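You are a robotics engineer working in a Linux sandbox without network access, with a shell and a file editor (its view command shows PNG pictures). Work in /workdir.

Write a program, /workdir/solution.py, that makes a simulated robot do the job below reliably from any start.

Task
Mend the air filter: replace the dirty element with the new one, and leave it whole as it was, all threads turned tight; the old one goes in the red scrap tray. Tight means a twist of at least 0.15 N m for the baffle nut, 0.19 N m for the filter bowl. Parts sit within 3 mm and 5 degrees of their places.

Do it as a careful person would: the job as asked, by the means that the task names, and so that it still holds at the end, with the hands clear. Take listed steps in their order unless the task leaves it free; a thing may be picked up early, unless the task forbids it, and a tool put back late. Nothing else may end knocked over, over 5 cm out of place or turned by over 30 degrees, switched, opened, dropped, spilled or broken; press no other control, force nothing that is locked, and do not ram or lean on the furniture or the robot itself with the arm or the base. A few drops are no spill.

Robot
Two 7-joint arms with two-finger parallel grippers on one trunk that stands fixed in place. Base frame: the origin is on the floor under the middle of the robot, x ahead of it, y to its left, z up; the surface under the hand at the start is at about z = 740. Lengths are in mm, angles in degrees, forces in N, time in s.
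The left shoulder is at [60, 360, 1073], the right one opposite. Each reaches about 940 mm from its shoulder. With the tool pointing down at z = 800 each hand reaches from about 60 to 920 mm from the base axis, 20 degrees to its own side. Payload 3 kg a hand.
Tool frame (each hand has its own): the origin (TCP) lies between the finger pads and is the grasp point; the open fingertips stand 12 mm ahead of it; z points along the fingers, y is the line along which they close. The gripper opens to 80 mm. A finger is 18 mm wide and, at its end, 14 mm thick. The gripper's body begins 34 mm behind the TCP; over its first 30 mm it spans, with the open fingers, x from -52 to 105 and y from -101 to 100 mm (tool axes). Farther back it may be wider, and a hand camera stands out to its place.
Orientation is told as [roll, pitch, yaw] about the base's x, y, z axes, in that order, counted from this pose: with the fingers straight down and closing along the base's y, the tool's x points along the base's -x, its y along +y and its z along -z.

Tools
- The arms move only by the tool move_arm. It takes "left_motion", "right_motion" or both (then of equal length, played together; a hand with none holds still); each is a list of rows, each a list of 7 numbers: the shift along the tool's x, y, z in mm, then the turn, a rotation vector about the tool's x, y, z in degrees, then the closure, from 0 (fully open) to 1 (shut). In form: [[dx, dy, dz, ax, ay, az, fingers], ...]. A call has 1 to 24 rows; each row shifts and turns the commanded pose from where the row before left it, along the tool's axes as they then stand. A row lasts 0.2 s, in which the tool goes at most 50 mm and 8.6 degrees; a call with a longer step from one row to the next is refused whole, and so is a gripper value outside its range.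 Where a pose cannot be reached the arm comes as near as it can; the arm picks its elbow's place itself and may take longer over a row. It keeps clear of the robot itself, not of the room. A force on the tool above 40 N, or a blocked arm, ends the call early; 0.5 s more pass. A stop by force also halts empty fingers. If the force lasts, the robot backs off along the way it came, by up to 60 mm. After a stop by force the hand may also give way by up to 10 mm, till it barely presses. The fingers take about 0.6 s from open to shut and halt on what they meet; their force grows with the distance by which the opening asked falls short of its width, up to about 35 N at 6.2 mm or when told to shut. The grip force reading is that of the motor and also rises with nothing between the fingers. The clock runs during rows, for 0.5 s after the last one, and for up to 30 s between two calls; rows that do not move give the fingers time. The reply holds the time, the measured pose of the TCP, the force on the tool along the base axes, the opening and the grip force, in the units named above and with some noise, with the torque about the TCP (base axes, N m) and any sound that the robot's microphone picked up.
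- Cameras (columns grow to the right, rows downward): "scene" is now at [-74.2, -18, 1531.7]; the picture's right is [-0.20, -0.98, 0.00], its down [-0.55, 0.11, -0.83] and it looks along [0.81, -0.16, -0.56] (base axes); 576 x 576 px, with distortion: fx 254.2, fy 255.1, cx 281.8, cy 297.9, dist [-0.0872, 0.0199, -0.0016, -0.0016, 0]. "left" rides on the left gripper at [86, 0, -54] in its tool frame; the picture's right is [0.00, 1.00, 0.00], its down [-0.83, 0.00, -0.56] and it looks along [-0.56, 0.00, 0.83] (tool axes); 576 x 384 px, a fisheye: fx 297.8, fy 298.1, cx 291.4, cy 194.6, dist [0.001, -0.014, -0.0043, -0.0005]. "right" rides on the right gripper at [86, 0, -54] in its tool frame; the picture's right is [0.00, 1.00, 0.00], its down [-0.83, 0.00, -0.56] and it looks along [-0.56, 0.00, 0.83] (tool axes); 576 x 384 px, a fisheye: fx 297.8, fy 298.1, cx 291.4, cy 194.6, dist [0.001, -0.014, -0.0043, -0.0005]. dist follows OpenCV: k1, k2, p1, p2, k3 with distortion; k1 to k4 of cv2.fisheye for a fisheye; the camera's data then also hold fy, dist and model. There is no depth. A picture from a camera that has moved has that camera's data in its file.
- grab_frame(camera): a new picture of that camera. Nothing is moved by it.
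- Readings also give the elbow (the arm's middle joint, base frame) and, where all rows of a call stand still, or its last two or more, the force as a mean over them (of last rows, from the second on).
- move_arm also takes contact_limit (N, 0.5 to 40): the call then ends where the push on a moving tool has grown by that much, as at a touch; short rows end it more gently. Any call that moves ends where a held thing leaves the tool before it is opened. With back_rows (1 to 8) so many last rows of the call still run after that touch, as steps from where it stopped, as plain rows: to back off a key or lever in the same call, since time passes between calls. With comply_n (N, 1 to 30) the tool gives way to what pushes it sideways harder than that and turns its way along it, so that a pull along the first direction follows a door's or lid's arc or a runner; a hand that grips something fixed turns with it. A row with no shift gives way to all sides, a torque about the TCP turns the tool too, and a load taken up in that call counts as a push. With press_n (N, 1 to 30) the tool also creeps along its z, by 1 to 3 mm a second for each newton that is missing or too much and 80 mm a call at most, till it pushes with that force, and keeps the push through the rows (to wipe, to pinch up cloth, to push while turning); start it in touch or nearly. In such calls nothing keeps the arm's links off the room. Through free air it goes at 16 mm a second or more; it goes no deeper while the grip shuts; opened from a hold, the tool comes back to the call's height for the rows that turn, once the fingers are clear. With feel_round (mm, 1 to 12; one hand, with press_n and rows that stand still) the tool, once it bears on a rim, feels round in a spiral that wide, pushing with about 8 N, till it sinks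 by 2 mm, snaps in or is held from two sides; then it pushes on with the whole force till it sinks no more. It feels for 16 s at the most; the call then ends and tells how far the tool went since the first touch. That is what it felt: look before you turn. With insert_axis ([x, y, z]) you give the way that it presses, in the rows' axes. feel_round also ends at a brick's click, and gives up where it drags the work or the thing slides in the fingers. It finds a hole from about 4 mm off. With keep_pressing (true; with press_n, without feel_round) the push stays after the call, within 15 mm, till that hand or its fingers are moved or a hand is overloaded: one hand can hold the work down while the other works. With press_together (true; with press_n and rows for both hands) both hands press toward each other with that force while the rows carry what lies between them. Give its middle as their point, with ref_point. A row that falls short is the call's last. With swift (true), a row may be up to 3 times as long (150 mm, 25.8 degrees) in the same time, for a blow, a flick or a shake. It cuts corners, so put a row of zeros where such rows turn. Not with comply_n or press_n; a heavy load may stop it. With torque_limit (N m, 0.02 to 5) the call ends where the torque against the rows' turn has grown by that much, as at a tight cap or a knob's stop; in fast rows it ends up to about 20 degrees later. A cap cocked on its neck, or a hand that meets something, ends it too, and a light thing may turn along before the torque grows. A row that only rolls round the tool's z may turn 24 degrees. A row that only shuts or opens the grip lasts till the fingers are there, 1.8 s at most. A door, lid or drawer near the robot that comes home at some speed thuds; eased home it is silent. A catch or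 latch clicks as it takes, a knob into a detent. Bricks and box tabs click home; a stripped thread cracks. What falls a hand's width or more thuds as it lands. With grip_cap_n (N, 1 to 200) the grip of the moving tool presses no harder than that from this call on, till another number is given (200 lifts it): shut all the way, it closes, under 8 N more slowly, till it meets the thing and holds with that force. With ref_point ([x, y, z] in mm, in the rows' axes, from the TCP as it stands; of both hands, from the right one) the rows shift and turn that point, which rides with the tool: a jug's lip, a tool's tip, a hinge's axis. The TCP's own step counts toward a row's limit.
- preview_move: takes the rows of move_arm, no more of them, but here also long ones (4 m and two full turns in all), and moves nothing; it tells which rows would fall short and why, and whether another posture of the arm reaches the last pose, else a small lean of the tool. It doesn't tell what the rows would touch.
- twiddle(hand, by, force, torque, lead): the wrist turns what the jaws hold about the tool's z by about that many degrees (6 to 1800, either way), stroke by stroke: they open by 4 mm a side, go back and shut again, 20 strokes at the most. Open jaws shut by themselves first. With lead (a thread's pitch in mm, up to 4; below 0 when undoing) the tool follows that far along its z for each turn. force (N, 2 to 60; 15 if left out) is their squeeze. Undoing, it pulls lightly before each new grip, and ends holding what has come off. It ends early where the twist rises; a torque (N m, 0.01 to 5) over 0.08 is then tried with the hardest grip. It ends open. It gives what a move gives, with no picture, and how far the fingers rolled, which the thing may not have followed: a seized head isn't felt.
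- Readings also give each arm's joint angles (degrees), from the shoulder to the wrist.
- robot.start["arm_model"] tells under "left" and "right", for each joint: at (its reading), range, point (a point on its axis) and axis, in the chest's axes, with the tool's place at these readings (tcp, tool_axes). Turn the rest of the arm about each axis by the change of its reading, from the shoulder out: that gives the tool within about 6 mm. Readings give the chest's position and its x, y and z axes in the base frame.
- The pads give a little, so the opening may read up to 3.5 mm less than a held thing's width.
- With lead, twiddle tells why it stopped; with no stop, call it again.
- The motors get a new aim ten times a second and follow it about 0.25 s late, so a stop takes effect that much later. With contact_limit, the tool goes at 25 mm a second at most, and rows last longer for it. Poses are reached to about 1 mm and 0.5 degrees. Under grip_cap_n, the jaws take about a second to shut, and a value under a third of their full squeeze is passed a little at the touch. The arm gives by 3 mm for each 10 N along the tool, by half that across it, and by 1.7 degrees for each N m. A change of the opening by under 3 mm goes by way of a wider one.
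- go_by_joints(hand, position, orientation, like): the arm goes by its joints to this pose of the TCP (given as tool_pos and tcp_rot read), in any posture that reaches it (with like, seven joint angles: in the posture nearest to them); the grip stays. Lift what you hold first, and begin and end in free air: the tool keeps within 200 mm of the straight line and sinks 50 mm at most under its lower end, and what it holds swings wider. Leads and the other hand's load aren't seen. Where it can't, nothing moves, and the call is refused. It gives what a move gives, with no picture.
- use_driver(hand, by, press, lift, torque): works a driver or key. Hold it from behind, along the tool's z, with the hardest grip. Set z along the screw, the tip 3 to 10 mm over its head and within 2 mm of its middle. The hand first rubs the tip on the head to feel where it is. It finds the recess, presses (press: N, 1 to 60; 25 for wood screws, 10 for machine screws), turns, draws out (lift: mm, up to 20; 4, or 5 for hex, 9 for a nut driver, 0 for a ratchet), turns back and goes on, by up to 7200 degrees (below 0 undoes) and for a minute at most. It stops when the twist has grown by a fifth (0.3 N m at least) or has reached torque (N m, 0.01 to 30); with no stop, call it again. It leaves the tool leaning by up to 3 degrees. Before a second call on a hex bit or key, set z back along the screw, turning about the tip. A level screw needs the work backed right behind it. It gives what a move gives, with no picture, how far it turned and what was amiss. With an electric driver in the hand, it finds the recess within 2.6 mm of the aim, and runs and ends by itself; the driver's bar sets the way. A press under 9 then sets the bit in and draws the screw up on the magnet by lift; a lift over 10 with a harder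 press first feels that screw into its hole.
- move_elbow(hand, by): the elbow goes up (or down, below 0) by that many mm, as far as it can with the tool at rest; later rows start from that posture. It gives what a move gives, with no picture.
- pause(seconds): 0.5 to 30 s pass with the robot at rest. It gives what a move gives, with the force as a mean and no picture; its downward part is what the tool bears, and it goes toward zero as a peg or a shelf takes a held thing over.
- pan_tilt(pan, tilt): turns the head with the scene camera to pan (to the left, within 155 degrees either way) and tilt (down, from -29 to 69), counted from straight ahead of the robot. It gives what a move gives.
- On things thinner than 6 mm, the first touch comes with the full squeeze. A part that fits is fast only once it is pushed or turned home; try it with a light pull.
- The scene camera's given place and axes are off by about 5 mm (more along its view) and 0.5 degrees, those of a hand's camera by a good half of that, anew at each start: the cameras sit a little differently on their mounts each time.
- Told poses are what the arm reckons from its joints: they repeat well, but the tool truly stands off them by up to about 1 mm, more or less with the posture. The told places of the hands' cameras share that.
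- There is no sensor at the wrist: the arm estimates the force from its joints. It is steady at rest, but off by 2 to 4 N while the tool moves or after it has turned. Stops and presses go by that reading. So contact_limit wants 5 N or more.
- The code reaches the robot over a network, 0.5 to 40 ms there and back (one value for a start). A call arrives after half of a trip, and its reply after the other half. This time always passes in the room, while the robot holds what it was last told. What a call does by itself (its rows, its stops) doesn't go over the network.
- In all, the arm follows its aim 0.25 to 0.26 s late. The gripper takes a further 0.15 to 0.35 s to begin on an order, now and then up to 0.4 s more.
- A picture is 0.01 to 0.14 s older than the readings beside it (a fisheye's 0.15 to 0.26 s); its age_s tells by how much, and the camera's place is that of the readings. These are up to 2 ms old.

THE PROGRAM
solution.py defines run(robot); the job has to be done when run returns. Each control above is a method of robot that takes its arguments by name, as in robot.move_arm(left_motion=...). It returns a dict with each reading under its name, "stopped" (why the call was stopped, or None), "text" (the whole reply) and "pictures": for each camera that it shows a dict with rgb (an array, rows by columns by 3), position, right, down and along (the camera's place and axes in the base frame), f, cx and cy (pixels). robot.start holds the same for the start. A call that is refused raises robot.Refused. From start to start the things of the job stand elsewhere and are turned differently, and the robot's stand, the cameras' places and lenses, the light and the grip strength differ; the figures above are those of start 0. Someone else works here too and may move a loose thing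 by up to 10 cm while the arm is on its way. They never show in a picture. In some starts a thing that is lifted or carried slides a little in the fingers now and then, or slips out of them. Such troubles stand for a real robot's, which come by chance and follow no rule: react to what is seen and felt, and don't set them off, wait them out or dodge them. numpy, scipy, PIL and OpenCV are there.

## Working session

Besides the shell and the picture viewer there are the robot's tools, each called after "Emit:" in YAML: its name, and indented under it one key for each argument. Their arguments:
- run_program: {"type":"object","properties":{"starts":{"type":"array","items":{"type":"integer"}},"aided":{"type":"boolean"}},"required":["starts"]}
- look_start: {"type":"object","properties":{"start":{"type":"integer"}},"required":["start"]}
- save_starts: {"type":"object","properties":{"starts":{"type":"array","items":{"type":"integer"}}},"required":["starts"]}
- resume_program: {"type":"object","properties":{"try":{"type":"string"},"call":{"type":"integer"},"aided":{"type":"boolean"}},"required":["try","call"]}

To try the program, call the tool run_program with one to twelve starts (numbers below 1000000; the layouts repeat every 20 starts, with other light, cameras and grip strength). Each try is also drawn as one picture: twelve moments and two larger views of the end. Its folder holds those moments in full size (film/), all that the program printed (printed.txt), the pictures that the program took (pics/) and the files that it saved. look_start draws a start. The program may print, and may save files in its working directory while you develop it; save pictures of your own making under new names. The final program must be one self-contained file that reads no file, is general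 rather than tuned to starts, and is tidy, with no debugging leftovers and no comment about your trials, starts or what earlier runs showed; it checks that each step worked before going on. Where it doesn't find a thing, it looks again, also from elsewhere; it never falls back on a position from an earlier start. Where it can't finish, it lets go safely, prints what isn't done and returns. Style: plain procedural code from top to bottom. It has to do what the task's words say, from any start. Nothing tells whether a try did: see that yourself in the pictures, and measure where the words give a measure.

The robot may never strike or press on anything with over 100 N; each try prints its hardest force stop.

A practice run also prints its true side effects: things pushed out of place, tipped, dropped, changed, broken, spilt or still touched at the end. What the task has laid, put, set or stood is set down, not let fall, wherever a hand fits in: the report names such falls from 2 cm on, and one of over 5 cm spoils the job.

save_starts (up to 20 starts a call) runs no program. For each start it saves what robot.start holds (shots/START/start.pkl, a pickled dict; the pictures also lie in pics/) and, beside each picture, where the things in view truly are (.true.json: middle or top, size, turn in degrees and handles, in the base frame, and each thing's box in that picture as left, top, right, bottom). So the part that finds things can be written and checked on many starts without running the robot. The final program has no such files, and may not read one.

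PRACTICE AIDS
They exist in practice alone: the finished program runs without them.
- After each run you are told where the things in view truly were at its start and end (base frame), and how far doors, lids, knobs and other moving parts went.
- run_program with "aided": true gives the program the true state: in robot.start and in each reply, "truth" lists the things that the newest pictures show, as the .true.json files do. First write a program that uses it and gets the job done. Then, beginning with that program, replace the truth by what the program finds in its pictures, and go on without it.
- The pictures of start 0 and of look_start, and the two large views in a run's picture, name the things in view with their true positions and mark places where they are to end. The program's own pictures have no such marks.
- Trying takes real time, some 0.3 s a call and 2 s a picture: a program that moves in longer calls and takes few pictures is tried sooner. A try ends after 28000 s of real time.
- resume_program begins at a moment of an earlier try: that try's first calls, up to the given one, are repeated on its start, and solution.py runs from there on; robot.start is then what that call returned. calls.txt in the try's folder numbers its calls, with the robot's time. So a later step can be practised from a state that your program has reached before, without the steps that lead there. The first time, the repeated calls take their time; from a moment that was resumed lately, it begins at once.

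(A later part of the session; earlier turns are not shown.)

View /workdir/pics/a.png

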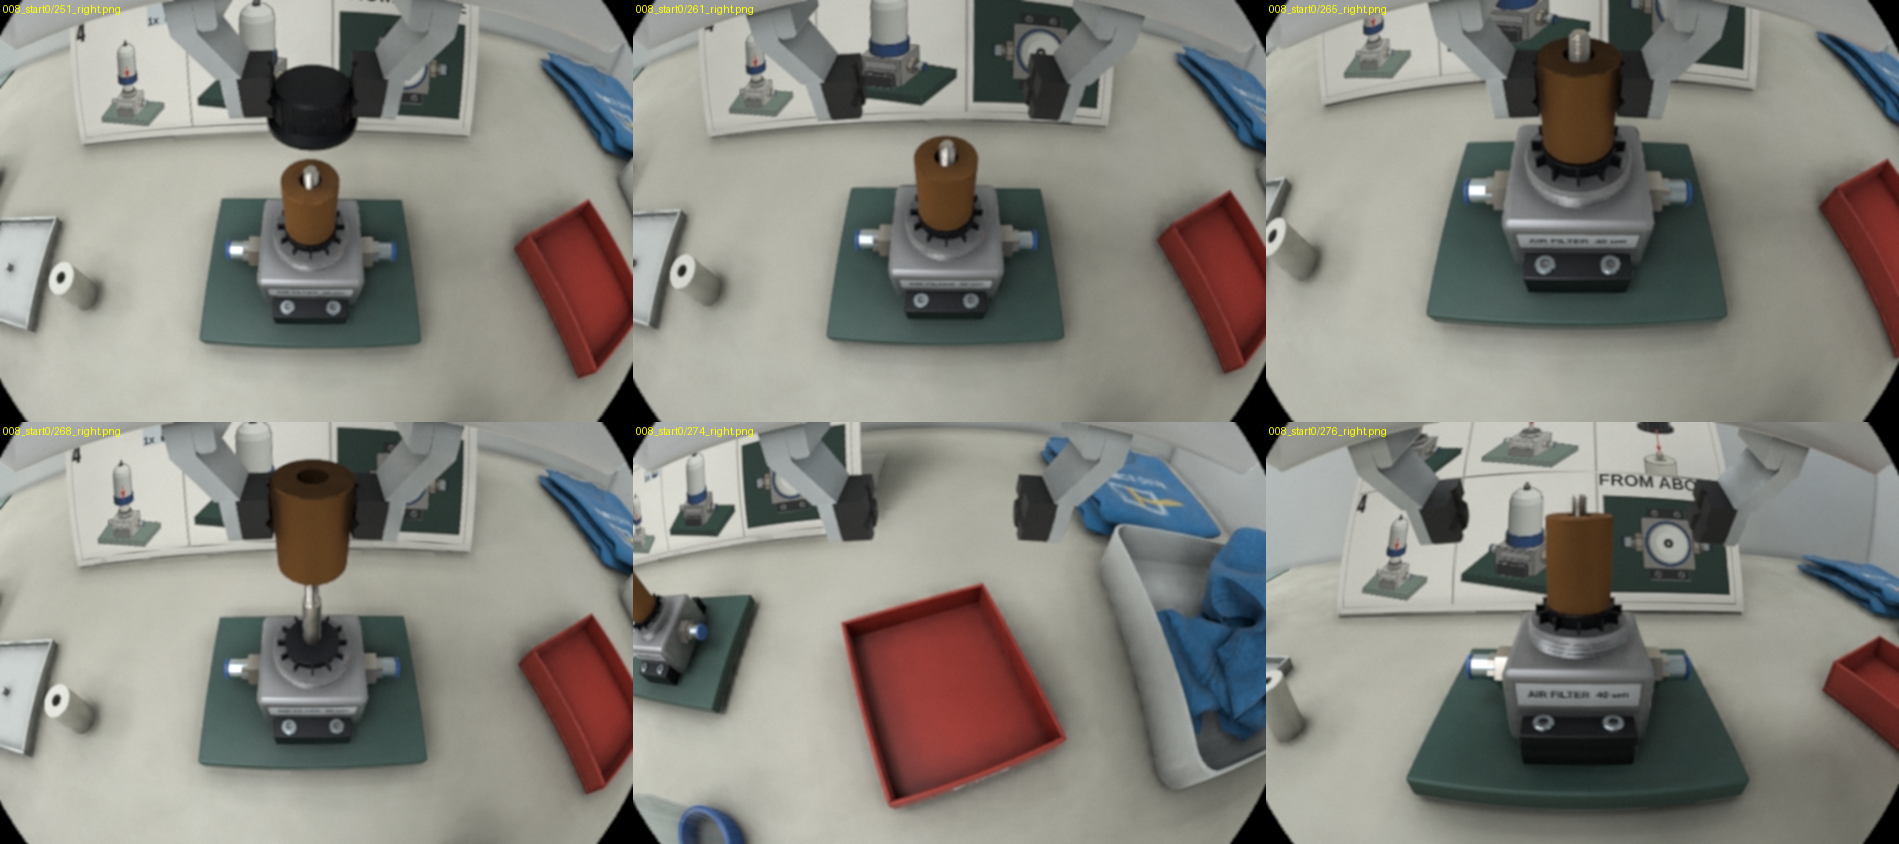

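```bash
cd /workdir; cat > motion1.py <<'E'
import numpy as np, cv2, pickle
from scipy.spatial.transform import Rotation as Rot
DOWN=np.diag([-1.,1.,-1.])
SH={'left':np.array([60,360.]),'right':np.array([60,-360.])}
S={'grip':{'left':0,'right':0},'yaw':{'left':0,'right':0},'n':0,'watch':[]}
def tru(r):
    t=r.get('truth') or []
    if isinstance(t,dict): t=t.get('things',t)
    return {x['name']:x for x in t if 'centre' in x}
def log(h,tag):
    r=S['r']
    extra=[l[:110] for l in r['text'].split('\n') if not l.startswith(('left_','right_','chest','head','clock','truth','stops so')) and 'joints allow' not in l]
    print(S['n'],r['clock'],h[0],tag,r[h+'_tool_pos'],r[h+'_tcp_rot'],'F',r[h+'_wrist_force'],'Tz',r[h+'_wrist_torque'][2],'w',r[h+'_grip_width'],'j7',r[h+'_joint angles'][6],extra or '', *[(n.split()[-1] if 'elem' not in n else n[:3],*[int(a) for a in x['centre']],int(x['yaw']),x['tilt']) for n,x in tru(r).items() if n in S['watch']])
def ori(yaw=0,pitch=0,roll=0):
    return Rot.from_euler('xyz',[roll,pitch,yaw],degrees=True).as_matrix()@DOWN
def pos(h): return np.array(S['r'][h+'_tool_pos'],float)
def ang(h):
    ro,pi,ya=S['r'][h+'_tcp_rot']
    j7=S['r'][h+'_joint angles'][6]
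    guess=(j7-25) if h=='left' else (25-j7)
    return np.array([guess+(ya-guess+180)%360-180,pi,ro])
def width(h): return S['r'][h+'_grip_width']
def play(robot,h,rows,**kw):
    for i in range(0,len(rows),24):
        S['r']=robot.move_arm(**{h+'_motion':[[float(a) for a in r] for r in rows[i:i+24]]},**kw); S['n']+=1
        if S['r']['stopped']: break
    S['grip'][h]=rows[-1][6]
    return S['r']['stopped']
def go(robot,h,p,yaw=None,lean=0,step=40,**kw):
    p0,a0=pos(h),ang(h)
    p=np.array(p,float); a=np.array([a0[0] if yaw is None else yaw,lean,0])
    n=max(1,int(np.ceil(max(np.linalg.norm(p-p0)/step,np.linalg.norm(a-a0)/8))))
    rows=[]
    for i in range(n):
        Ra,Rb=ori(*(a0+(a-a0)*i/n)),ori(*(a0+(a-a0)*(i+1)/n))
        rows.append([*(Ra.T@(p-p0)/n),*Rot.from_matrix(Ra.T@Rb).as_rotvec(degrees=True),S['grip'][h]])
    return play(robot,h,rows,**kw)
def settle(robot,h,p,yaw=None,**kw):
    for k in range(4):
        st=go(robot,h,p,yaw,**kw)
        if st or (np.abs(pos(h)-p).max()<0.5 and np.abs(ang(h)[1:]).max()<0.35): break
    return st
def griprow(w): return [0,0,0,0,0,0,1-w/80]
def grip(robot,h,w,**kw): return play(robot,h,[griprow(w)],**kw)
def rollrows(deg,g,lead=0,rate=23.5):
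    n=max(1,int(np.ceil(abs(deg)/rate)))
    return [[0,0,lead*deg/360/n,0,0,deg/n,g]]*n
def rollto(robot,h,yaw): return play(robot,h,rollrows(ang(h)[0]-yaw,S['grip'][h]))
def span(h):
    j7=S['r'][h+'_joint angles'][6]; y=ang(h)[0]
    mid=y+(-45-j7)*(1 if h=='left' else -1)
    return mid-150,mid+150
def snap(robot,cam,tag):
    r=robot.grab_frame(camera=cam); S['n']+=1
    pickle.dump({'pic':r['pictures'][cam],'truth':tru(r),'cam':cam,'read':{k:v for k,v in S['r'].items() if k.startswith(('left_','right_'))}},open(f"snap_{S['n']:03d}_{tag}.pkl",'wb'))
    S.setdefault('T',{}).update(tru(r))
    return S['T']
def where(robot,h,name,tag):
    return np.array(snap(robot,h,tag)[name]['centre'])
PART={'filter bowl':dict(w=48,pitch=2,turns=2,z=856,foot=792,clear=872),'baffle nut':dict(w=26,pitch=1,turns=6,z=859.5,foot=843,clear=863),
 'dirty element':dict(w=26,z=832,foot=807,clear=863),'new element':dict(w=26,z=832,foot=807,clear=863)}
def free(robot,h):
    st=play(robot,h,[[0,0,-1.5,0,0,0,1]]*4,contact_limit=8); log(h,'tug')
    return not st
def unscrew(robot,h,name):
    P=PART[name]; lo,hi=span(h)
    rollto(robot,h,lo)
    settle(robot,h,[*S['axis'],P['z']],step=20); log(h,'at')
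    total=P['turns']*360+25; n=int(np.ceil(total/300)); st=total/n; seen=[]
    for k in range(n+2):
        up=0 if k==0 else 1.5
        grip(robot,h,0); log(h,'shut'); seen.append(pos(h)[:2])
        play(robot,h,[[0,0,-up,0,0,0,1]]+rollrows(-st,1,P['pitch'])); log(h,'undo')
        if k>=n-1 and free(robot,h): break
        seen.append(pos(h)[:2])
        g=1-(P['w']+14)/80
        play(robot,h,[[0,0,up,0,0,0,1],griprow(P['w']+14)]+rollrows(st,g))
    print('axis',S['axis'],np.mean(seen,0),np.std(seen,0)); S['axis']=np.mean(seen,0)
def held(h,name): return abs(width(h)-PART[name]['w'])<4
def putdown(robot,h,name,xy,floor=740):
    P=PART[name]; hz=P['z']-P['foot']
    if go(robot,h,[*xy,pos(h)[2]],0): log(h,'LOST'); return False
    snap(robot,h,'carry_'+name[:3])
    if go(robot,h,[*xy,floor+hz+20],0): log(h,'LOST'); return False
    go(robot,h,[*xy,floor+hz-5],0,step=3,contact_limit=6); log(h,'down')
    ok=held(h,name)
    grip(robot,h,P['w']+26)
    go(robot,h,[*xy,floor+hz+70]); log(h,'left it'); snap(robot,h,'parked_'+name[:3])
    go(robot,h,[*xy,915])
    return ok
def pick(robot,h,name):
    P=PART[name]; hz=P['z']-P['foot']
    c=np.array(S['T'][name]['centre'])
    S['grip'][h]=1-min(80,P['w']+30)/80
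    go(robot,h,[*pos(h)[:2],max(915,pos(h)[2])])
    for k in range(3):
        go(robot,h,[*c[:2],915],0)
        c=where(robot,h,name,'far_'+name[:3]); foot=S['T'][name]['foot_top_z'][0]
        if S['T'][name]['tilt']>10: raise RuntimeError('fell over %s'%S['T'][name])
        go(robot,h,[*c[:2],915],0)
        go(robot,h,[*c[:2],foot+hz+50],0)
        c2=where(robot,h,name,'near_'+name[:3])
        if np.linalg.norm(c2-c)<5: break
        print('MOVED',c,c2); c=c2; go(robot,h,[*pos(h)[:2],915])
    settle(robot,h,[*(c[:2]+(S['off'] if h==S['hand'] else 0)),foot+hz],0,step=20)
    grip(robot,h,0); log(h,'picked'); snap(robot,h,'grip_'+name[:3])
def lift(robot,h,name):
    P=PART[name]; hz=P['z']-P['foot']
    st=go(robot,h,[*pos(h)[:2],P['clear']+hz],step=15); log(h,'lifted')
    if not st and abs(ang(h)[0])>20: st=rollto(robot,h,0); log(h,'rolled')
    if not st: snap(robot,h,'held_'+name[:3])
    return not st and held(h,name)
def fetch(robot,h,name):
    for k in range(5):
        pick(robot,h,name)
        if lift(robot,h,name) and not settle(robot,h,[*S['axis'],pos(h)[2]],0): 
            log(h,'over'); snap(robot,h,'over_'+name[:3]); return
        log(h,'LOST')
def rest(robot,h):
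    go(robot,h,[*pos(h)[:2],max(960,pos(h)[2])])
    go(robot,h,[480,400 if h=='left' else -400,1050],0)
def reach(h,xy): return np.linalg.norm(np.array(xy[:2])-SH[h])
def first_half(robot):
    S['r']=robot.start; S['T']=tru(robot.start)
    c=np.array(S['T']['filter head']['centre'])
    h=S['hand']='left' if c[1]>0 else 'right'; o='right' if h=='left' else 'left'
    go(robot,'left',[c[0]-90,c[1]+230,1060],0); snap(robot,'left','survey')
    go(robot,'right',[c[0]-90,c[1]-230,1060],0); snap(robot,'right','survey')
    rest(robot,o)
    go(robot,h,[*c[:2],930],0); c=where(robot,h,'filter head','plate')
    lo,hi=span(h); print('span',lo,hi)
    for y in (lo+240,lo+120,lo):
        rollto(robot,h,y); c=where(robot,h,'filter head','plate'); log(h,'look')
    S['axis']=c[:2]
    e=np.array(S['T']['new element']['centre'])
    spots={'filter bowl':c[:2]+[-200,-130],'baffle nut':c[:2]+[-125,10]}
    for name in ('filter bowl','baffle nut'):
        S['watch']=[name,'filter head']
        if name=='baffle nut': go(robot,h,[*S['axis'],915],0); snap(robot,h,'nut_on')
        unscrew(robot,h,name); S['off']=S['axis']-c[:2]
        while not (lift(robot,h,name) and putdown(robot,h,name,spots[name])):
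            snap(robot,h,'lost'); pick(robot,h,name)
    name='dirty element'; S['watch']=[name]
    tray=np.array(S['T']['red scrap tray']['centre'])
    mid=c[:2]+[-220,40]
    def carry(hh,name,xy,floor):
        pick(robot,hh,name)
        while not (lift(robot,hh,name) and putdown(robot,hh,name,xy,floor)):
            snap(robot,hh,'lost'); pick(robot,hh,name)
    if reach(h,tray)<765: carry(h,name,tray[:2],745)
    else:
        if reach(o,c)>765: carry(h,name,mid,740)
        rest(robot,h); carry(o,name,tray[:2],745); rest(robot,o)
    name='new element'; S['watch']=[name]
    if reach(h,S['T'][name]['centre'])>765:
        rest(robot,h); carry(o,name,mid,740); rest(robot,o)
    fetch(robot,h,name)
    go(robot,h,[*S['axis'],828],0,step=4,contact_limit=6); log(h,'insert')
    if pos(h)[2]>860: raise RuntimeError('not on')
    grip(robot,h,50); go(robot,h,[*S['axis'],915]); snap(robot,h,'new_on'); log(h,'done')
def screw(robot,h,name):
    P=PART[name]; S['watch']=[name,'filter head']
    fetch(robot,h,name)
    lo,hi=span(h); rollto(robot,h,hi)
    z0=P['z']+P['pitch']*P['turns']
    settle(robot,h,[*S['axis'],z0+14],step=10); log(h,'above')
    go(robot,h,[*S['axis'],z0-4],step=2,contact_limit=6); log(h,'touch')
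    g=1-(P['w']+14)/80
    for k in range(5):
        play(robot,h,rollrows(60,1,P['pitch'])); log(h,'start')
    if free(robot,h): raise RuntimeError('not engaged')
    done=300; total=P['turns']*360-60
    while True:
        play(robot,h,[griprow(P['w']+14)]+rollrows(ang(h)[0]-hi,g))
        settle(robot,h,[*S['axis'],z0-done/360*P['pitch']])
        grip(robot,h,0); log(h,'shut')
        st=min(300,total-done)
        if st>0: play(robot,h,rollrows(st,1,P['pitch']),torque_limit=0.3); log(h,'run')
        done+=hi-ang(h)[0]
        if done>total-3 and ang(h)[0]-lo>120: break
    print('SLOW from call',S['n'],done)
    for k in range(12):
        play(robot,h,rollrows(6,1,P['pitch'],3)); log(h,'slow')
    grip(robot,h,P['w']+26); go(robot,h,[*S['axis'],930]); rollto(robot,h,0); snap(robot,h,'screwed_'+name[:3]); log(h,'end')
E
cat motion1.py > solution.py; cat >> solution.py <<'E'
def run(robot):
    try:
        first_half(robot)
        screw(robot,S['hand'],'baffle nut')
        screw(robot,S['hand'],'filter bowl')
    except RuntimeError as e: print('FAILED',e)
E
```

```text
(no output)
```

Emit:
run_program:
  starts: [4,11]
  aided: true

```text
start 4: the program ran to its end; ended at 164 s after 118 calls; force stops 0; side effects: af element is still touched; picture: runs/009_start4/film.png
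truly, at the start (base frame, mm): new element middle [437.0, 86.0, 758.0], turned 17.0 degrees; baffle nut middle [603.0, -40.0, 851.0], turned -90.0 degrees; filter bowl middle [603.0, -40.0, 839.0], turned -90.0 degrees; dirty element middle [603.0, -40.0, 825.0], turned -90.0 degrees; red scrap tray top [606.0, -305.0, 745.0], turned -80.0 degrees; white spares tray middle [612.0, 242.0, 747.0], turned -101.0 degrees; red scrap tray middle [606.0, -305.0, 752.0], turned -80.0 degrees; filter head middle [603.0, -40.0, 795.0], turned -90.0 degrees; blue t-shirt middle [602.0, -569.0, 780.0], its own corners (two of the hem, then the upper outer ends) [[647.0, -628.0, 745.0], [598.0, -592.0, 745.0], [609.0, -470.0, 745.0], [685.0, -607.0, 745.0]], the middle of its top edge [595.0, -544.0, 801.0], 17% lying open; leaflet middle [813.0, 12.0, 873.0], turned -87.0 degrees; shirt basket middle [600.0, -565.0, 765.0], turned -90.0 degrees; orange t-shirt middle [602.0, 491.0, 780.0], its own corners (two of the hem, then the upper outer ends) [[646.0, 432.0, 745.0], [598.0, 468.0, 745.0], [608.0, 590.0, 745.0], [685.0, 453.0, 745.0]], the middle of its top edge [595.0, 516.0, 801.0], 17% lying open; shirt basket middle [600.0, 495.0, 765.0], turned -90.0 degrees
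truly, at the end (base frame, mm): new element middle [602.0, -39.0, 857.0], turned 17.0 degrees; baffle nut middle [478.0, -29.0, 748.0], turned 85.0 degrees; filter bowl middle [403.0, -170.0, 786.0], turned 120.0 degrees; dirty element middle [608.0, -305.0, 763.0], turned -90.0 degrees; red scrap tray top [606.0, -305.0, 745.0], turned -80.0 degrees; filter head middle [603.0, -40.0, 795.0], turned -90.0 degrees; leaflet middle [813.0, 12.0, 873.0], turned -87.0 degrees; red scrap tray middle [606.0, -305.0, 752.0], turned -80.0 degrees; white spares tray middle [612.0, 242.0, 747.0], turned -101.0 degrees; orange t-shirt middle [602.0, 491.0, 780.0], its own corners (two of the hem, then the upper outer ends) [[646.0, 432.0, 745.0], [598.0, 468.0, 745.0], [608.0, 590.0, 745.0], [685.0, 453.0, 745.0]], the middle of its top edge [595.0, 516.0, 801.0], 17% lying open; shirt basket middle [600.0, 495.0, 765.0], turned -90.0 degrees
95, -90, 0)
66 114.4 r undo [602.5, -40.0, 870.7] [0.0, -0.1, -151.8] F [-1.1, -1.4, -1.6] Tz 0.6 w 25.2 j7 -147.5  ('nut', 602, -40, 859, -66, 0) ('head', 603, -40, 795, -90, 0)
67 115.7 r tug [602.7, -39.7, 876.2] [0.0, 0.0, -151.9] F [-0.5, -0.1, 1.6] Tz -0.06 w 25.2 j7 -147.7  ('nut', 603, -40, 864, -67, 0) ('head', 603, -40, 795, -90, 0)
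axis [602.9  -39.96] [602.52666667 -39.98666667] [0.21746009 0.17838784]
68 116.5 r lifted [602.8, -39.8, 879.6] [0.0, 0.0, -151.9] F [0.0, -1.3, 1.7] Tz -0.05 w 25.2 j7 -147.8  ('nut', 603, -40, 867, -67, 0) ('head', 603, -40, 795, -90, 0)
69 119.0 r rolled [602.5, -39.8, 879.8] [-0.1, 0.0, 0.6] F [-0.1, 0.4, -0.8] Tz -0.56 w 25.2 j7 42.0  ('nut', 603, -39, 868, 86, 0) ('head', 603, -40, 795, -90, 0)
74 123.5 r down [477.9, -29.9, 760.2] [-0.1, 0.0, -0.1] F [0.3, -0.6, 0.9] Tz 0.1 w 25.2 j7 59.0 ['stopped in row 8 (right hand): the force on the tool changed by as much as was asked; the commanded pose now l'] ('nut', 479, -29, 748, 85, 0) ('head', 603, -40, 795, -90, 0)
76 125.5 r left it [478.2, -31.2, 826.1] [0.4, -0.1, 0.3] F [-0.2, 0.3, -1.4] Tz 0.07 w 52.2 j7 53.1  ('nut', 478, -29, 748, 85, 0) ('head', 603, -40, 795, -90, 0)
89 135.5 r picked [602.3, -39.8, 832.3] [-0.1, -0.1, -0.1] F [0.1, -0.8, -1.0] Tz 0.04 w 25.5 j7 44.9  ('dir', 603, -39, 825, -90, 0)
91 136.8 r lifted [602.0, -40.3, 887.9] [-0.1, 0.0, -0.1] F [-0.1, -0.4, 0.1] Tz 0.17 w 25.5 j7 42.5  ('dir', 603, -40, 881, -90, 0)
96 142.2 r down [606.7, -305.2, 770.4] [0.1, 0.0, -0.1] F [-0.9, -1.0, -0.1] Tz -0.05 w 25.5 j7 20.6 ['stopped in row 9 (right hand): the force on the tool changed by as much as was asked; the commanded pose now l'] ('dir', 608, -305, 763, -90, 0)
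98 144.5 r left it [605.3, -305.1, 839.8] [-0.4, 0.0, 0.0] F [-1.2, 0.1, -0.3] Tz -0.17 w 51.6 j7 17.1  ('dir', 608, -305, 763, -90, 0)
109 155.2 r picked [436.5, 86.1, 764.6] [-0.3, 0.1, -0.1] F [-0.7, -2.0, 0.1] Tz 0.01 w 25.5 j7 71.3  ('new', 437, 87, 758, 17, 0)
111 157.6 r lifted [437.0, 85.8, 888.0] [-0.2, -0.1, -0.1] F [-0.8, -1.8, -1.1] Tz -0.02 w 25.5 j7 63.7  ('new', 437, 86, 882, 17, 1)
116 161.4 r over [601.8, -39.1, 887.7] [-0.1, -0.3, -0.1] F [-0.4, -1.4, -1.0] Tz 0.01 w 25.5 j7 44.0  ('new', 602, -39, 881, 17, 1)
118 163.5 r insert [601.6, -39.5, 863.5] [-0.1, -0.4, -0.1] F [-1.1, -0.7, 1.6] Tz -0.05 w 25.5 j7 45.0 ['stopped in row 8 (right hand): the force on the tool changed by as much as was asked; the commanded pose now l'] ('new', 602, -39, 857, 17, 1)
FAILED not on

start 11: the program ran to its end; ended at 384 s after 296 calls; force stops 0; side effects: none; picture: runs/009_start11/film.png
truly, at the start (base frame, mm): new element middle [687.0, 171.0, 758.0], turned 129.0 degrees; baffle nut middle [753.0, 60.0, 851.0], turned -90.0 degrees; filter bowl middle [753.0, 60.0, 839.0], turned -90.0 degrees; dirty element middle [753.0, 60.0, 825.0], turned -90.0 degrees; red scrap tray top [725.0, -196.0, 745.0], turned -109.0 degrees; red scrap tray middle [725.0, -196.0, 752.0], turned -109.0 degrees; filter head middle [753.0, 60.0, 795.0], turned -90.0 degrees; white spares tray middle [732.0, 345.0, 747.0], turned -70.0 degrees; blue t-shirt middle [752.0, -469.0, 780.0], its own corners (two of the hem, then the upper outer ends) [[796.0, -528.0, 745.0], [748.0, -492.0, 745.0], [759.0, -370.0, 745.0], [835.0, -508.0, 745.0]], the middle of its top edge [745.0, -444.0, 801.0], 17% lying open; shirt basket middle [750.0, -465.0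, 765.0], turned -90.0 degrees
truly, at the end (base frame, mm): new element middle [753.0, 60.0, 825.0], turned 122.0 degrees; baffle nut middle [753.0, 60.0, 851.0], turned -55.0 degrees; filter bowl middle [753.0, 60.0, 839.0], turned -7.0 degrees; dirty element middle [725.0, -195.0, 763.0], turned -90.0 degrees; red scrap tray top [725.0, -196.0, 745.0], turned -109.0 degrees; filter head middle [753.0, 60.0, 795.0], turned -96.0 degrees; leaflet middle [982.0, 108.0, 873.0], turned -84.0 degrees; red scrap tray middle [725.0, -196.0, 752.0], turned -109.0 degrees; white spares tray middle [732.0, 345.0, 747.0], turned -70.0 degrees; blue t-shirt middle [752.0, -469.0, 780.0], its own corners (two of the hem, then the upper outer ends) [[796.0, -528.0, 745.0], [748.0, -492.0, 745.0], [759.0, -370.0, 745.0], [835.0, -508.0, 745.0]], the middle of its top edge [745.0, -444.0, 801.0], 17% lying open; shirt basket middle [750.0, -465.0, 765.0], turned -90.0 degrees
2.4, 2.6, 1.4] Tz -0.29 w 47.1 j7 98.8  ('bowl', 753, 60, 839, 120, 0) ('head', 753, 60, 795, -90, 0)
280 369.7 l run [753.0, 60.2, 856.3] [0.3, 0.1, 21.6] F [0.1, -2.5, -3.5] Tz 0.02 w 47.1 j7 44.5 ['stopped in row 3 (left hand): the torque grew by the amount asked; the commanded pose is now the measured one'] ('bowl', 753, 60, 839, 61, 0) ('head', 753, 60, 795, -90, 0)
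SLOW from call 280 659.4000000000001
281 370.6 l slow [753.0, 60.2, 856.3] [0.3, 0.1, 15.7] F [0.3, -3.0, -3.1] Tz 0.43 w 47.1 j7 39.1  ('bowl', 753, 60, 839, 55, 0) ('head', 753, 60, 795, -90, 0)
282 371.5 l slow [753.0, 60.1, 856.2] [0.2, 0.1, 10.0] F [0.5, -4.3, -3.6] Tz 0.25 w 47.1 j7 33.8  ('bowl', 753, 60, 839, 50, 0) ('head', 753, 60, 795, -90, 0)
283 372.4 l slow [753.0, 60.1, 856.2] [0.2, 0.1, 3.6] F [-0.1, -3.2, -3.7] Tz 0.19 w 47.1 j7 27.9  ('bowl', 753, 60, 839, 43, 0) ('head', 753, 60, 795, -90, 0)
284 373.3 l slow [753.0, 60.0, 856.2] [0.2, 0.1, -2.2] F [0.3, -3.7, -2.6] Tz 0.15 w 47.1 j7 22.6  ('bowl', 753, 60, 839, 37, 0) ('head', 753, 60, 795, -90, 0)
285 374.2 l slow [753.0, 60.0, 856.1] [0.2, 0.1, -8.2] F [-0.4, -3.2, -2.9] Tz 0.22 w 47.1 j7 17.1  ('bowl', 753, 60, 839, 31, 0) ('head', 753, 60, 795, -90, 0)
286 375.1 l slow [752.9, 59.7, 856.1] [0.2, 0.1, -14.1] F [-1.2, -3.4, -4.1] Tz 0.3 w 47.1 j7 11.6  ('bowl', 753, 60, 839, 26, 0) ('head', 753, 60, 795, -90, 0)
287 376.0 l slow [752.9, 59.7, 856.1] [0.2, 0.1, -20.2] F [-0.3, -4.7, -3.1] Tz 0.36 w 47.1 j7 6.0  ('bowl', 753, 60, 839, 19, 0) ('head', 753, 60, 795, -90, 0)
288 376.9 l slow [752.8, 59.6, 856.0] [0.2, 0.1, -26.0] F [-0.3, -4.2, -4.9] Tz 0.38 w 47.1 j7 0.6  ('bowl', 753, 60, 839, 14, 0) ('head', 753, 60, 795, -90, 0)
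289 377.8 l slow [752.8, 59.6, 856.0] [0.2, 0.1, -31.8] F [0.3, -4.5, -4.2] Tz 0.51 w 47.1 j7 -4.7  ('bowl', 753, 60, 839, 8, 0) ('head', 753, 60, 795, -90, 0)
290 378.8 l slow [752.8, 59.6, 856.0] [0.2, 0.1, -37.6] F [0.0, -5.1, -4.1] Tz 0.63 w 47.1 j7 -10.1  ('bowl', 753, 60, 839, 2, 0) ('head', 753, 60, 795, -90, 0)
291 379.7 l slow [752.8, 59.7, 855.9] [0.1, 0.2, -42.9] F [-0.6, -6.5, -4.1] Tz 1.22 w 47.1 j7 -15.0  ('bowl', 753, 60, 839, -3, 0) ('head', 753, 60, 795, -92, 0)
292 380.6 l slow [752.8, 59.6, 855.9] [0.1, 0.1, -48.7] F [-1.0, -7.6, -4.5] Tz 1.06 w 47.1 j7 -20.4  ('bowl', 753, 60, 839, -7, 0) ('head', 753, 60, 795, -96, 0)
296 383.8 l end [752.8, 60.1, 930.2] [0.0, 0.2, 0.2] F [0.6, -3.4, -3.2] Tz 0.16 w 74.3 j7 24.8  ('bowl', 753, 60, 839, -7, 0) ('head', 753, 60, 795, -96, 0)
```

```bash
cd /workdir; ls runs
```

```text
002_start0
003_start0
004_start0
005_start0
006_start0
007_start0
008_start0
009_start11
009_start4
```

```bash
cd /workdir; sed -n '/insert/,$p' runs/009_start11/printed.txt | head -58 | sed "s/(left hand): the//; s/; the commanded pose[^']*//; s/\[7[0-9.]*, [0-9.]*, /[/; s/753, 60, //g; s/ j7 [-0-9.]*//; s/('head', 795, -90, 0)//;s/force on the tool changed by as much as was asked/F/; s/grew by the amount asked//" | cut -c1-170; grep -E "undo" runs/009_start4/printed.txt | cut -c1-150
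```

```text
141 190.6 l insert [830.9] [-0.1, 0.2, -0.3] F [0.1, -0.3, 4.0] Tz 0.02 w 25.5  ('new', 754, 60, 825, 128, 0)
144 193.2 l done [911.7] [0.0, -0.2, -0.3] F [0.6, 1.1, -1.0] Tz 0.13 w 50.6  ('new', 754, 60, 825, 128, 0)
155 202.7 l picked [627.3, 69.6, 755.9] [0.3, 0.0, 0.1] F [2.1, 0.8, -0.3] Tz -0.07 w 25.3  ('nut', 628, 70, 748, -118, 0) 
157 205.2 l lifted [627.4, 69.6, 880.0] [-0.1, 0.1, 0.1] F [0.3, 1.2, 0.2] Tz 0.06 w 25.3  ('nut', 628, 70, 872, -118, 0) 
159 206.6 l over [879.6] [-0.1, 0.0, 0.1] F [1.3, 1.7, 0.4] Tz 0.1 w 25.3  ('nut', 871, -118, 0) 
165 210.8 l above [879.7] [-0.3, -0.2, 81.4] F [0.9, 4.4, 3.6] Tz -0.22 w 25.3  ('nut', 753, 61, 872, -37, 1) 
166 213.2 l touch [864.9] [0.2, 0.3, 81.4] F [0.7, 0.4, 0.7] Tz 0.12 w 25.3 ['stopped in row 10  F'] ('nut', 857, -37, 0) 
167 214.4 l start [864.8] [0.0, 0.1, 22.0] F [1.0, -3.4, -3.5] Tz 0.13 w 25.3  ('nut', 857, -97, 0) 
168 215.6 l start [864.6] [-0.1, 0.0, -38.0] F [0.0, -5.3, -4.0] Tz 0.16 w 25.3  ('nut', 857, -157, 0) 
169 216.8 l start [864.5] [0.0, -0.3, -98.2] F [0.1, -8.4, -6.3] Tz 0.31 w 25.3  ('nut', 856, 143, 0) 
170 217.9 l start [864.4] [0.0, -0.2, -158.1] F [3.2, -10.0, -7.8] Tz 0.38 w 25.3  ('nut', 856, 83, 0) 
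171 219.0 l start [864.4] [0.0, 0.1, 141.1] F [0.5, -9.5, -5.3] Tz 0.3 w 25.3  ('nut', 856, 23, 0) 
172 220.5 l tug [864.4] [0.0, 0.1, 141.4] F [-0.4, 0.6, 0.0] Tz 0.11 w 25.3 ['stopped in row 4  F'] ('nut', 856, 23, 0) 
175 225.8 l shut [864.9] [0.1, 0.2, 81.6] F [1.2, 9.8, 4.5] Tz -0.26 w 25.3  ('nut', 856, 23, 0) 
176 228.6 l run [864.5] [-0.1, 0.2, -101.1] F [0.0, -9.4, -4.5] Tz 0.21 w 25.3 ['stopped in row 9  torque '] ('nut', 856, -160, 0) 
179 233.2 l shut [864.6] [-0.1, 0.3, 81.9] F [3.9, -2.4, 2.0] Tz -0.01 w 25.3  ('nut', 856, -160, 0) 
180 236.2 l run [864.3] [-0.1, -0.1, -52.2] F [-0.1, -8.0, -3.5] Tz 0.25 w 25.3 ['stopped in row 7  torque '] ('nut', 855, 66, 0) 
184 241.1 l shut [863.6] [-0.3, -0.3, 81.7] F [-0.4, -0.8, -0.8] Tz -0.08 w 25.3  ('nut', 855, 66, 0) 
185 244.2 l run [863.2] [0.2, 0.1, -46.4] F [0.0, -4.7, -3.1] Tz 0.13 w 25.3 ['stopped in row 7  torque '] ('nut', 855, -61, 0) 
188 248.3 l shut [863.5] [-0.1, -0.2, 81.2] F [2.0, 0.9, 1.6] Tz 0.08 w 25.3  ('nut', 855, -61, 0) 
189 251.3 l run [863.1] [0.0, 0.1, -68.7] F [0.2, -8.8, -4.4] Tz 0.37 w 25.3 ['stopped in row 7  torque '] ('nut', 854, 148, 0) 
194 257.1 l shut [862.9] [0.2, 0.1, 81.5] F [-1.4, -2.2, 0.7] Tz 0.0 w 25.3  ('nut', 854, 148, 0) 
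195 259.9 l run [862.5] [0.1, 0.2, -73.9] F [0.8, -5.5, -6.2] Tz 0.15 w 25.3 ['stopped in row 8  torque '] ('nut', 854, -7, 0) 
201 266.4 l shut [862.5] [0.1, 0.0, 81.2] F [0.0, 1.5, -3.3] Tz 0.22 w 25.3  ('nut', 854, -7, 0) 
202 269.5 l run [861.7] [0.0, 0.0, 141.1] F [-6.0, -7.7, -1.7] Tz -0.12 w 25.3  ('nut', 853, 53, 0) 
208 277.7 l shut [861.8] [0.2, -0.4, 81.8] F [0.8, -0.1, 2.5] Tz -0.15 w 25.3  ('nut', 853, 52, 0) 
209 281.3 l run [861.3] [-0.2, 0.1, -133.8] F [0.2, -11.8, -4.9] Tz 0.21 w 25.3 ['stopped in row 10  torque '] ('nut', 853, -163, 0) 
212 286.2 l shut [861.4] [-0.2, 0.1, 81.5] F [0.3, -3.1, 0.4] Tz -0.16 w 25.3  ('nut', 853, -163, 0) 
213 287.9 l run [861.1] [-0.1, -0.1, -25.4] F [-1.2, -4.2, -2.5] Tz 0.29 w 25.3 ['stopped in row 6  torque '] ('nut', 852, 90, 0) 
216 291.8 l shut [861.2] [-0.1, -0.1, 81.7] F [1.8, 1.3, 0.4] Tz 0.23 w 25.3  ('nut', 852, 90, 0) 
217 295.7 l run [860.6] [-0.1, -0.1, 141.3] F [0.5, -7.3, -4.3] Tz 0.17 w 25.3  ('nut', 851, 149, 0) 
222 302.5 l shut [860.6] [-0.2, -0.1, 81.8] F [0.5, -0.2, -0.6] Tz -0.1 w 25.3  ('nut', 851, 149, 0) 
223 304.6 l run [860.3] [0.2, 0.0, -45.3] F [-3.1, -3.6, -2.4] Tz 0.17 w 25.3  ('nut', 851, 22, 0) 
SLOW from call 223 2100.4
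224 305.5 l slow [860.3] [0.5, 0.1, -51.1] F [-4.1, -4.5, -2.8] Tz 0.05 w 25.3  ('nut', 851, 16, 0) ('head', 796, -90, 0)
225 306.4 l slow [860.3] [0.4, -0.1, -56.6] F [-0.7, -5.8, -4.3] Tz 0.22 w 25.3  ('nut', 851, 11, 0) 
226 307.3 l slow [860.3] [0.4, 0.0, -62.6] F [-0.9, -6.0, -2.4] Tz 0.33 w 25.3  ('nut', 851, 5, 0) 
227 308.2 l slow [860.3] [0.4, 0.0, -68.6] F [2.1, -7.2, -5.5] Tz 0.26 w 25.3  ('nut', 851, -1, 0) 
228 309.1 l slow [860.2] [0.5, 0.1, -74.5] F [0.9, -7.5, -5.1] Tz 0.16 w 25.3  ('nut', 851, -7, 0) 
229 310.0 l slow [860.2] [0.4, 0.2, -80.9] F [2.5, -8.2, -4.8] Tz 0.28 w 25.3  ('nut', 851, -13, 0) 
230 310.9 l slow [860.2] [0.4, 0.2, -86.8] F [-1.1, -6.7, -4.6] Tz 0.32 w 25.3  ('nut', 851, -19, 0) 
231 311.9 l slow [860.2] [0.3, 0.2, -92.7] F [-0.2, -6.8, -5.3] Tz 0.33 w 25.3  ('nut', 851, -25, 0) 
232 312.8 l slow [860.2] [0.3, 0.1, -98.7] F [1.6, -7.9, -4.4] Tz 0.23 w 25.3  ('nut', 851, -31, 0) 
233 313.7 l slow [860.1] [0.3, 0.1, -104.7] F [-0.7, -7.3, -5.5] Tz 0.33 w 25.3  ('nut', 851, -37, 0) 
234 314.6 l slow [860.1] [0.3, 0.0, -110.4] F [0.4, -7.1, -6.1] Tz 0.36 w 25.3  ('nut', 851, -43, 0) 
235 315.5 l slow [860.1] [0.2, 0.0, -116.4] F [2.6, -10.1, -5.6] Tz 0.47 w 25.3  ('nut', 851, -49, 0) 
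239 319.0 l end [929.9] [0.1, 0.0, 0.8] F [1.8, -3.9, -2.8] Tz 0.19 w 52.2  ('nut', 851, -49, 0) 
250 328.6 l picked [553.3, -69.1, 803.9] [0.1, -0.1, 0.0] F [2.7, -4.3, -2.1] Tz 0.19 w 47.1  ('bowl', 553, -69, 787, -80, 0) 
252 331.0 l lifted [553.0, -68.8, 936.1] [0.1, -0.1, 0.0] F [3.7, -4.3, -1.3] Tz 0.07 w 47.1  ('bowl', 553, -69, 919, -80, 0) 
257 336.3 l over [936.0] [0.2, -0.1, 0.2] F [2.9, -4.3, -1.4] Tz -0.05 w 47.1  ('bowl', 752, 60, 919, -80, 0) 
261 340.3 l above [873.9] [0.0, 0.1, 80.4] F [1.6, 1.1, -0.2] Tz 0.03 w 47.1  ('bowl', 753, 59, 857, 0, 0) 
262 342.5 l touch [859.9] [0.1, 0.0, 80.4] F [0.8, 0.3, 1.6] Tz 0.23 w 47.1 ['stopped in row 9  F'] ('bowl', 843, 0, 0) 
263 343.6 l start [859.6] [0.0, 0.0, 20.5] F [1.9, -4.7, -2.6] Tz 0.13 w 47.1  ('bowl', 842, -60, 0) 
264 344.7 l start [859.3] [0.0, 0.0, -39.2] F [4.6, -6.2, -2.9] Tz 0.19 w 47.1  ('bowl', 842, -120, 0) 
265 345.9 l start [859.0] [0.0, -0.1, -99.0] F [2.7, -11.4, -6.7] Tz 0.11 w 47.1  ('bowl', 842, -179, 0) 
266 347.0 l start [858.9] [0.1, 0.0, -159.3] F [0.5, -12.2, -5.5] Tz 0.17 w 47.1  ('bowl', 841, 120, 0) 
267 348.2 l start [858.6] [0.0, 0.0, 141.1] F [-1.0, -8.6, -8.4] Tz 0.43 w 47.1  ('bowl', 841, 61, 0) 
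268 349.6 l tug [858.6] [0.0, 0.0, 141.0] F [-0.9, 1.5, -1.5] Tz -0.11 w 47.1 ['stopped in row 4  F'] ('bowl', 841, 61, 0) 
21 21.2 r undo [603.3, -40.3, 857.6] [0.0, 0.1, 176.0] F [4.4, -1.5, -0.7] Tz 0.54 w 47.3 j7 -120.7  ('bowl', 603, -40, 840, 159, 0) ('head', 603, -40
24 29.0 r undo [603.2, -40.2, 858.7] [0.0, 0.0, 175.9] F [1.1, -1.1, -1.8] Tz 0.47 w 47.3 j7 -120.3  ('bowl', 603, -40, 841, 47, 0) ('head', 603, -40,
27 37.1 r undo [602.8, -39.9, 860.9] [0.1, 0.2, 175.9] F [0.0, -2.0, 0.8] Tz 0.43 w 47.6 j7 -120.3  ('bowl', 603, -39, 844, -64, 0) ('head', 603, -40,
45 58.6 r undo [602.6, -40.0, 860.2] [0.0, 0.1, -151.7] F [-1.6, -1.6, -2.6] Tz 0.44 w 25.2 j7 -147.3  ('nut', 603, -40, 852, -177, 0) ('head', 603, -
48 66.6 r undo [602.7, -39.9, 861.7] [0.2, 0.0, -151.7] F [-0.7, -2.6, -5.6] Tz 0.58 w 25.5 j7 -147.3  ('nut', 603, -40, 852, 96, 0) ('head', 603, -40
51 74.6 r undo [602.5, -39.9, 862.7] [0.0, 0.1, -151.8] F [-1.4, -2.6, -7.5] Tz 0.67 w 25.5 j7 -147.0  ('nut', 603, -40, 853, 8, 0) ('head', 603, -40,
54 82.8 r undo [602.7, -39.7, 864.4] [0.1, 0.0, -151.8] F [-0.9, -1.3, -4.2] Tz 0.55 w 25.2 j7 -147.3  ('nut', 603, -40, 854, -78, 0) ('head', 603, -4
57 90.8 r undo [602.5, -40.1, 865.0] [0.2, -0.1, -151.6] F [-1.5, -2.2, -5.2] Tz 0.53 w 25.5 j7 -147.3  ('nut', 603, -40, 855, -164, 0) ('head', 603, 
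60 98.5 r undo [602.7, -39.8, 866.7] [0.1, -0.1, -151.8] F [-0.4, -0.1, -6.0] Tz 0.59 w 25.2 j7 -147.3  ('nut', 603, -40, 856, 108, 0) ('head', 603, -
63 106.4 r undo [603.0, -40.1, 868.1] [0.1, 0.0, -151.7] F [-0.1, -1.7, -5.7] Tz 0.71 w 25.2 j7 -147.7  ('nut', 603, -40, 856, 21, 0) ('head', 603, -4
66 114.4 r undo [602.5, -40.0, 870.7] [0.0, -0.1, -151.8] F [-1.1, -1.4, -1.6] Tz 0.6 w 25.2 j7 -147.5  ('nut', 602, -40, 859, -66, 0) ('head', 603, -
```

```bash
cd /workdir; cat >> motion1.py <<'E'
def short(h,tag):
    r=S['r']; T=tru(r)
    extra=[l[:100] for l in r['text'].split('\n') if not l.startswith(('left_','right_','chest','head','clock','truth','stops so')) and 'joints allow' not in l]
    print(tag,r['clock'],r[h+'_tool_pos'][2],r[h+'_tcp_rot'][2],'Tz',r[h+'_wrist_torque'][2],'w',r[h+'_grip_width'],*[(int(T[n]['centre'][2]),int(T[n]['yaw'])) for n in S['watch'] if n in T],extra or '')
E
cat motion1.py > solution.py; cat >> solution.py <<'E'
def run(robot):
    h='left'; S['r']=robot.start; S['grip'][h]=1; S['watch']=['baffle nut','filter head']
    for k in range(26):
        play(robot,h,rollrows(5,1,1,5)); short(h,'slow')
E
```

```text
(no output)
```

Emit:
resume_program:
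  try: "009_start11"
  call: 223
  aided: true

```text
start 11: the program ran to its end; ended at 323 s after 26 calls; force stops 0; side effects: af baffle is still touched; picture: runs/010_start11/film.png
truly, at the start (base frame, mm): new element middle [687.0, 171.0, 758.0], turned 129.0 degrees; baffle nut middle [753.0, 60.0, 851.0], turned -90.0 degrees; filter bowl middle [753.0, 60.0, 839.0], turned -90.0 degrees; dirty element middle [753.0, 60.0, 825.0], turned -90.0 degrees; red scrap tray top [725.0, -196.0, 745.0], turned -109.0 degrees; red scrap tray middle [725.0, -196.0, 752.0], turned -109.0 degrees; filter head middle [753.0, 60.0, 795.0], turned -90.0 degrees; white spares tray middle [732.0, 345.0, 747.0], turned -70.0 degrees; blue t-shirt middle [752.0, -469.0, 780.0], its own corners (two of the hem, then the upper outer ends) [[796.0, -528.0, 745.0], [748.0, -492.0, 745.0], [759.0, -370.0, 745.0], [835.0, -508.0, 745.0]], the middle of its top edge [745.0, -444.0, 801.0], 17% lying open; shirt basket middle [750.0, -465.0, 765.0], turned -90.0 degrees
truly, at the end (base frame, mm): new element middle [753.0, 60.0, 825.0], turned 128.0 degrees; baffle nut middle [753.0, 60.0, 851.0], turned -65.0 degrees; filter bowl middle [553.0, -70.0, 786.0], turned -80.0 degrees; dirty element middle [725.0, -195.0, 763.0], turned -90.0 degrees; red scrap tray top [725.0, -196.0, 745.0], turned -109.0 degrees; filter head middle [753.0, 60.0, 795.0], turned -90.0 degrees; leaflet middle [982.0, 108.0, 873.0], turned -84.0 degrees; red scrap tray middle [725.0, -196.0, 752.0], turned -109.0 degrees; white spares tray middle [732.0, 345.0, 747.0], turned -70.0 degrees; blue t-shirt middle [752.0, -469.0, 780.0], its own corners (two of the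 hem, then the upper outer ends) [[796.0, -528.0, 745.0], [748.0, -492.0, 745.0], [759.0, -370.0, 745.0], [835.0, -508.0, 745.0]], the middle of its top edge [745.0, -444.0, 801.0], 17% lying open; shirt basket middle [750.0, -465.0, 765.0], turned -90.0 degrees
slow 305.3 860.6 -50.1 Tz 0.23 w 25.3 (851, 18) (795, -90) 
slow 306.0 860.6 -55.1 Tz 0.24 w 25.3 (851, 13) (795, -90) 
slow 306.7 860.6 -59.8 Tz 0.2 w 25.3 (851, 8) (795, -90) 
slow 307.4 860.6 -64.9 Tz 0.22 w 25.3 (851, 3) (795, -90) 
slow 308.1 860.5 -69.7 Tz 0.25 w 25.3 (851, -2) (795, -90) 
slow 308.8 860.5 -74.7 Tz 0.17 w 25.3 (851, -7) (795, -90) 
slow 309.5 860.5 -79.7 Tz 0.16 w 25.3 (851, -12) (795, -90) 
slow 310.2 860.5 -84.6 Tz 0.25 w 25.3 (851, -17) (795, -90) 
slow 310.9 860.5 -89.6 Tz 0.32 w 25.3 (851, -22) (795, -90) 
slow 311.7 860.5 -94.8 Tz 0.25 w 25.3 (851, -27) (795, -90) 
slow 312.4 860.5 -99.8 Tz 0.23 w 25.3 (851, -32) (795, -90) 
slow 313.1 860.5 -104.5 Tz 0.14 w 25.3 (851, -37) (795, -90) 
slow 313.9 860.5 -109.4 Tz 0.36 w 25.3 (851, -42) (795, -90) 
slow 314.6 860.5 -114.6 Tz 0.38 w 25.3 (851, -47) (795, -90) 
slow 315.3 860.5 -119.2 Tz 0.46 w 25.3 (851, -51) (795, -90) 
slow 316.0 860.4 -124.3 Tz 0.62 w 25.3 (851, -56) (795, -90) 
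slow 316.7 860.4 -129.1 Tz 0.4 w 25.3 (851, -57) (795, -90) 
slow 317.4 860.4 -134.1 Tz 0.59 w 25.3 (851, -57) (795, -90) 
slow 318.1 860.4 -139.2 Tz 0.57 w 25.3 (851, -59) (795, -90) 
slow 318.8 860.4 -144.3 Tz 0.61 w 25.3 (851, -62) (795, -90) 
slow 319.6 860.4 -148.8 Tz 0.78 w 25.3 (851, -64) (795, -90) 
slow 320.3 860.4 -154.4 Tz 0.68 w 25.5 (851, -64) (795, -90) 
slow 321.0 860.5 -159.4 Tz 0.61 w 25.3 (851, -64) (795, -90) 
slow 321.7 860.3 -164.4 Tz 0.52 w 25.3 (851, -64) (795, -90) 
slow 322.4 860.3 -169.1 Tz 0.65 w 25.3 (851, -64) (795, -90) 
slow 323.1 860.2 -174.3 Tz 0.53 w 25.3 (851, -65) (795, -90)
```

```bash
cd /workdir; cat > smont.py <<'E'
import sys,pickle
from PIL import Image,ImageDraw
out,cols,sc=sys.argv[1],int(sys.argv[2]),float(sys.argv[3]); fs=sys.argv[4:]
w,h=int(576*sc),int(384*sc)
W=Image.new('RGB',(cols*w,((len(fs)+cols-1)//cols)*h))
for i,f in enumerate(fs):
    a=Image.fromarray(pickle.load(open(f,'rb'))['pic']['rgb'])
    if a.size==(576,384): a=a.rotate(180).resize((w,h),Image.LANCZOS)
    else: a.thumbnail((w,h))
    ImageDraw.Draw(a).text((3,3),f.replace('runs/','').replace('snap_',''),fill='yellow')
    W.paste(a,(i%cols*w,i//cols*h))
W.save(out)
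E
ls runs/009_start4/*.pkl | xargs -n1 basename | tr '\n' ' '; python3 smont.py pics/a.png 4 0.8 $(ls runs/009_start4/*.pkl | grep -E "survey|plate|parked|held|_new" | grep -v "held_dir\|held_new")
```

```text
snap_002_survey.pkl snap_004_survey.pkl snap_008_plate.pkl snap_010_plate.pkl snap_012_plate.pkl snap_014_plate.pkl snap_031_held_fil.pkl snap_033_carry_fil.pkl snap_038_parked_fil.pkl snap_041_nut_on.pkl snap_070_held_baf.pkl snap_072_carry_baf.pkl snap_077_parked_baf.pkl snap_081_far_dir.pkl snap_084_near_dir.pkl snap_090_grip_dir.pkl snap_092_held_dir.pkl snap_094_carry_dir.pkl snap_099_parked_dir.pkl snap_103_far_new.pkl snap_106_near_new.pkl snap_110_grip_new.pkl snap_112_held_new.pkl snap_117_over_new.pkl 
```

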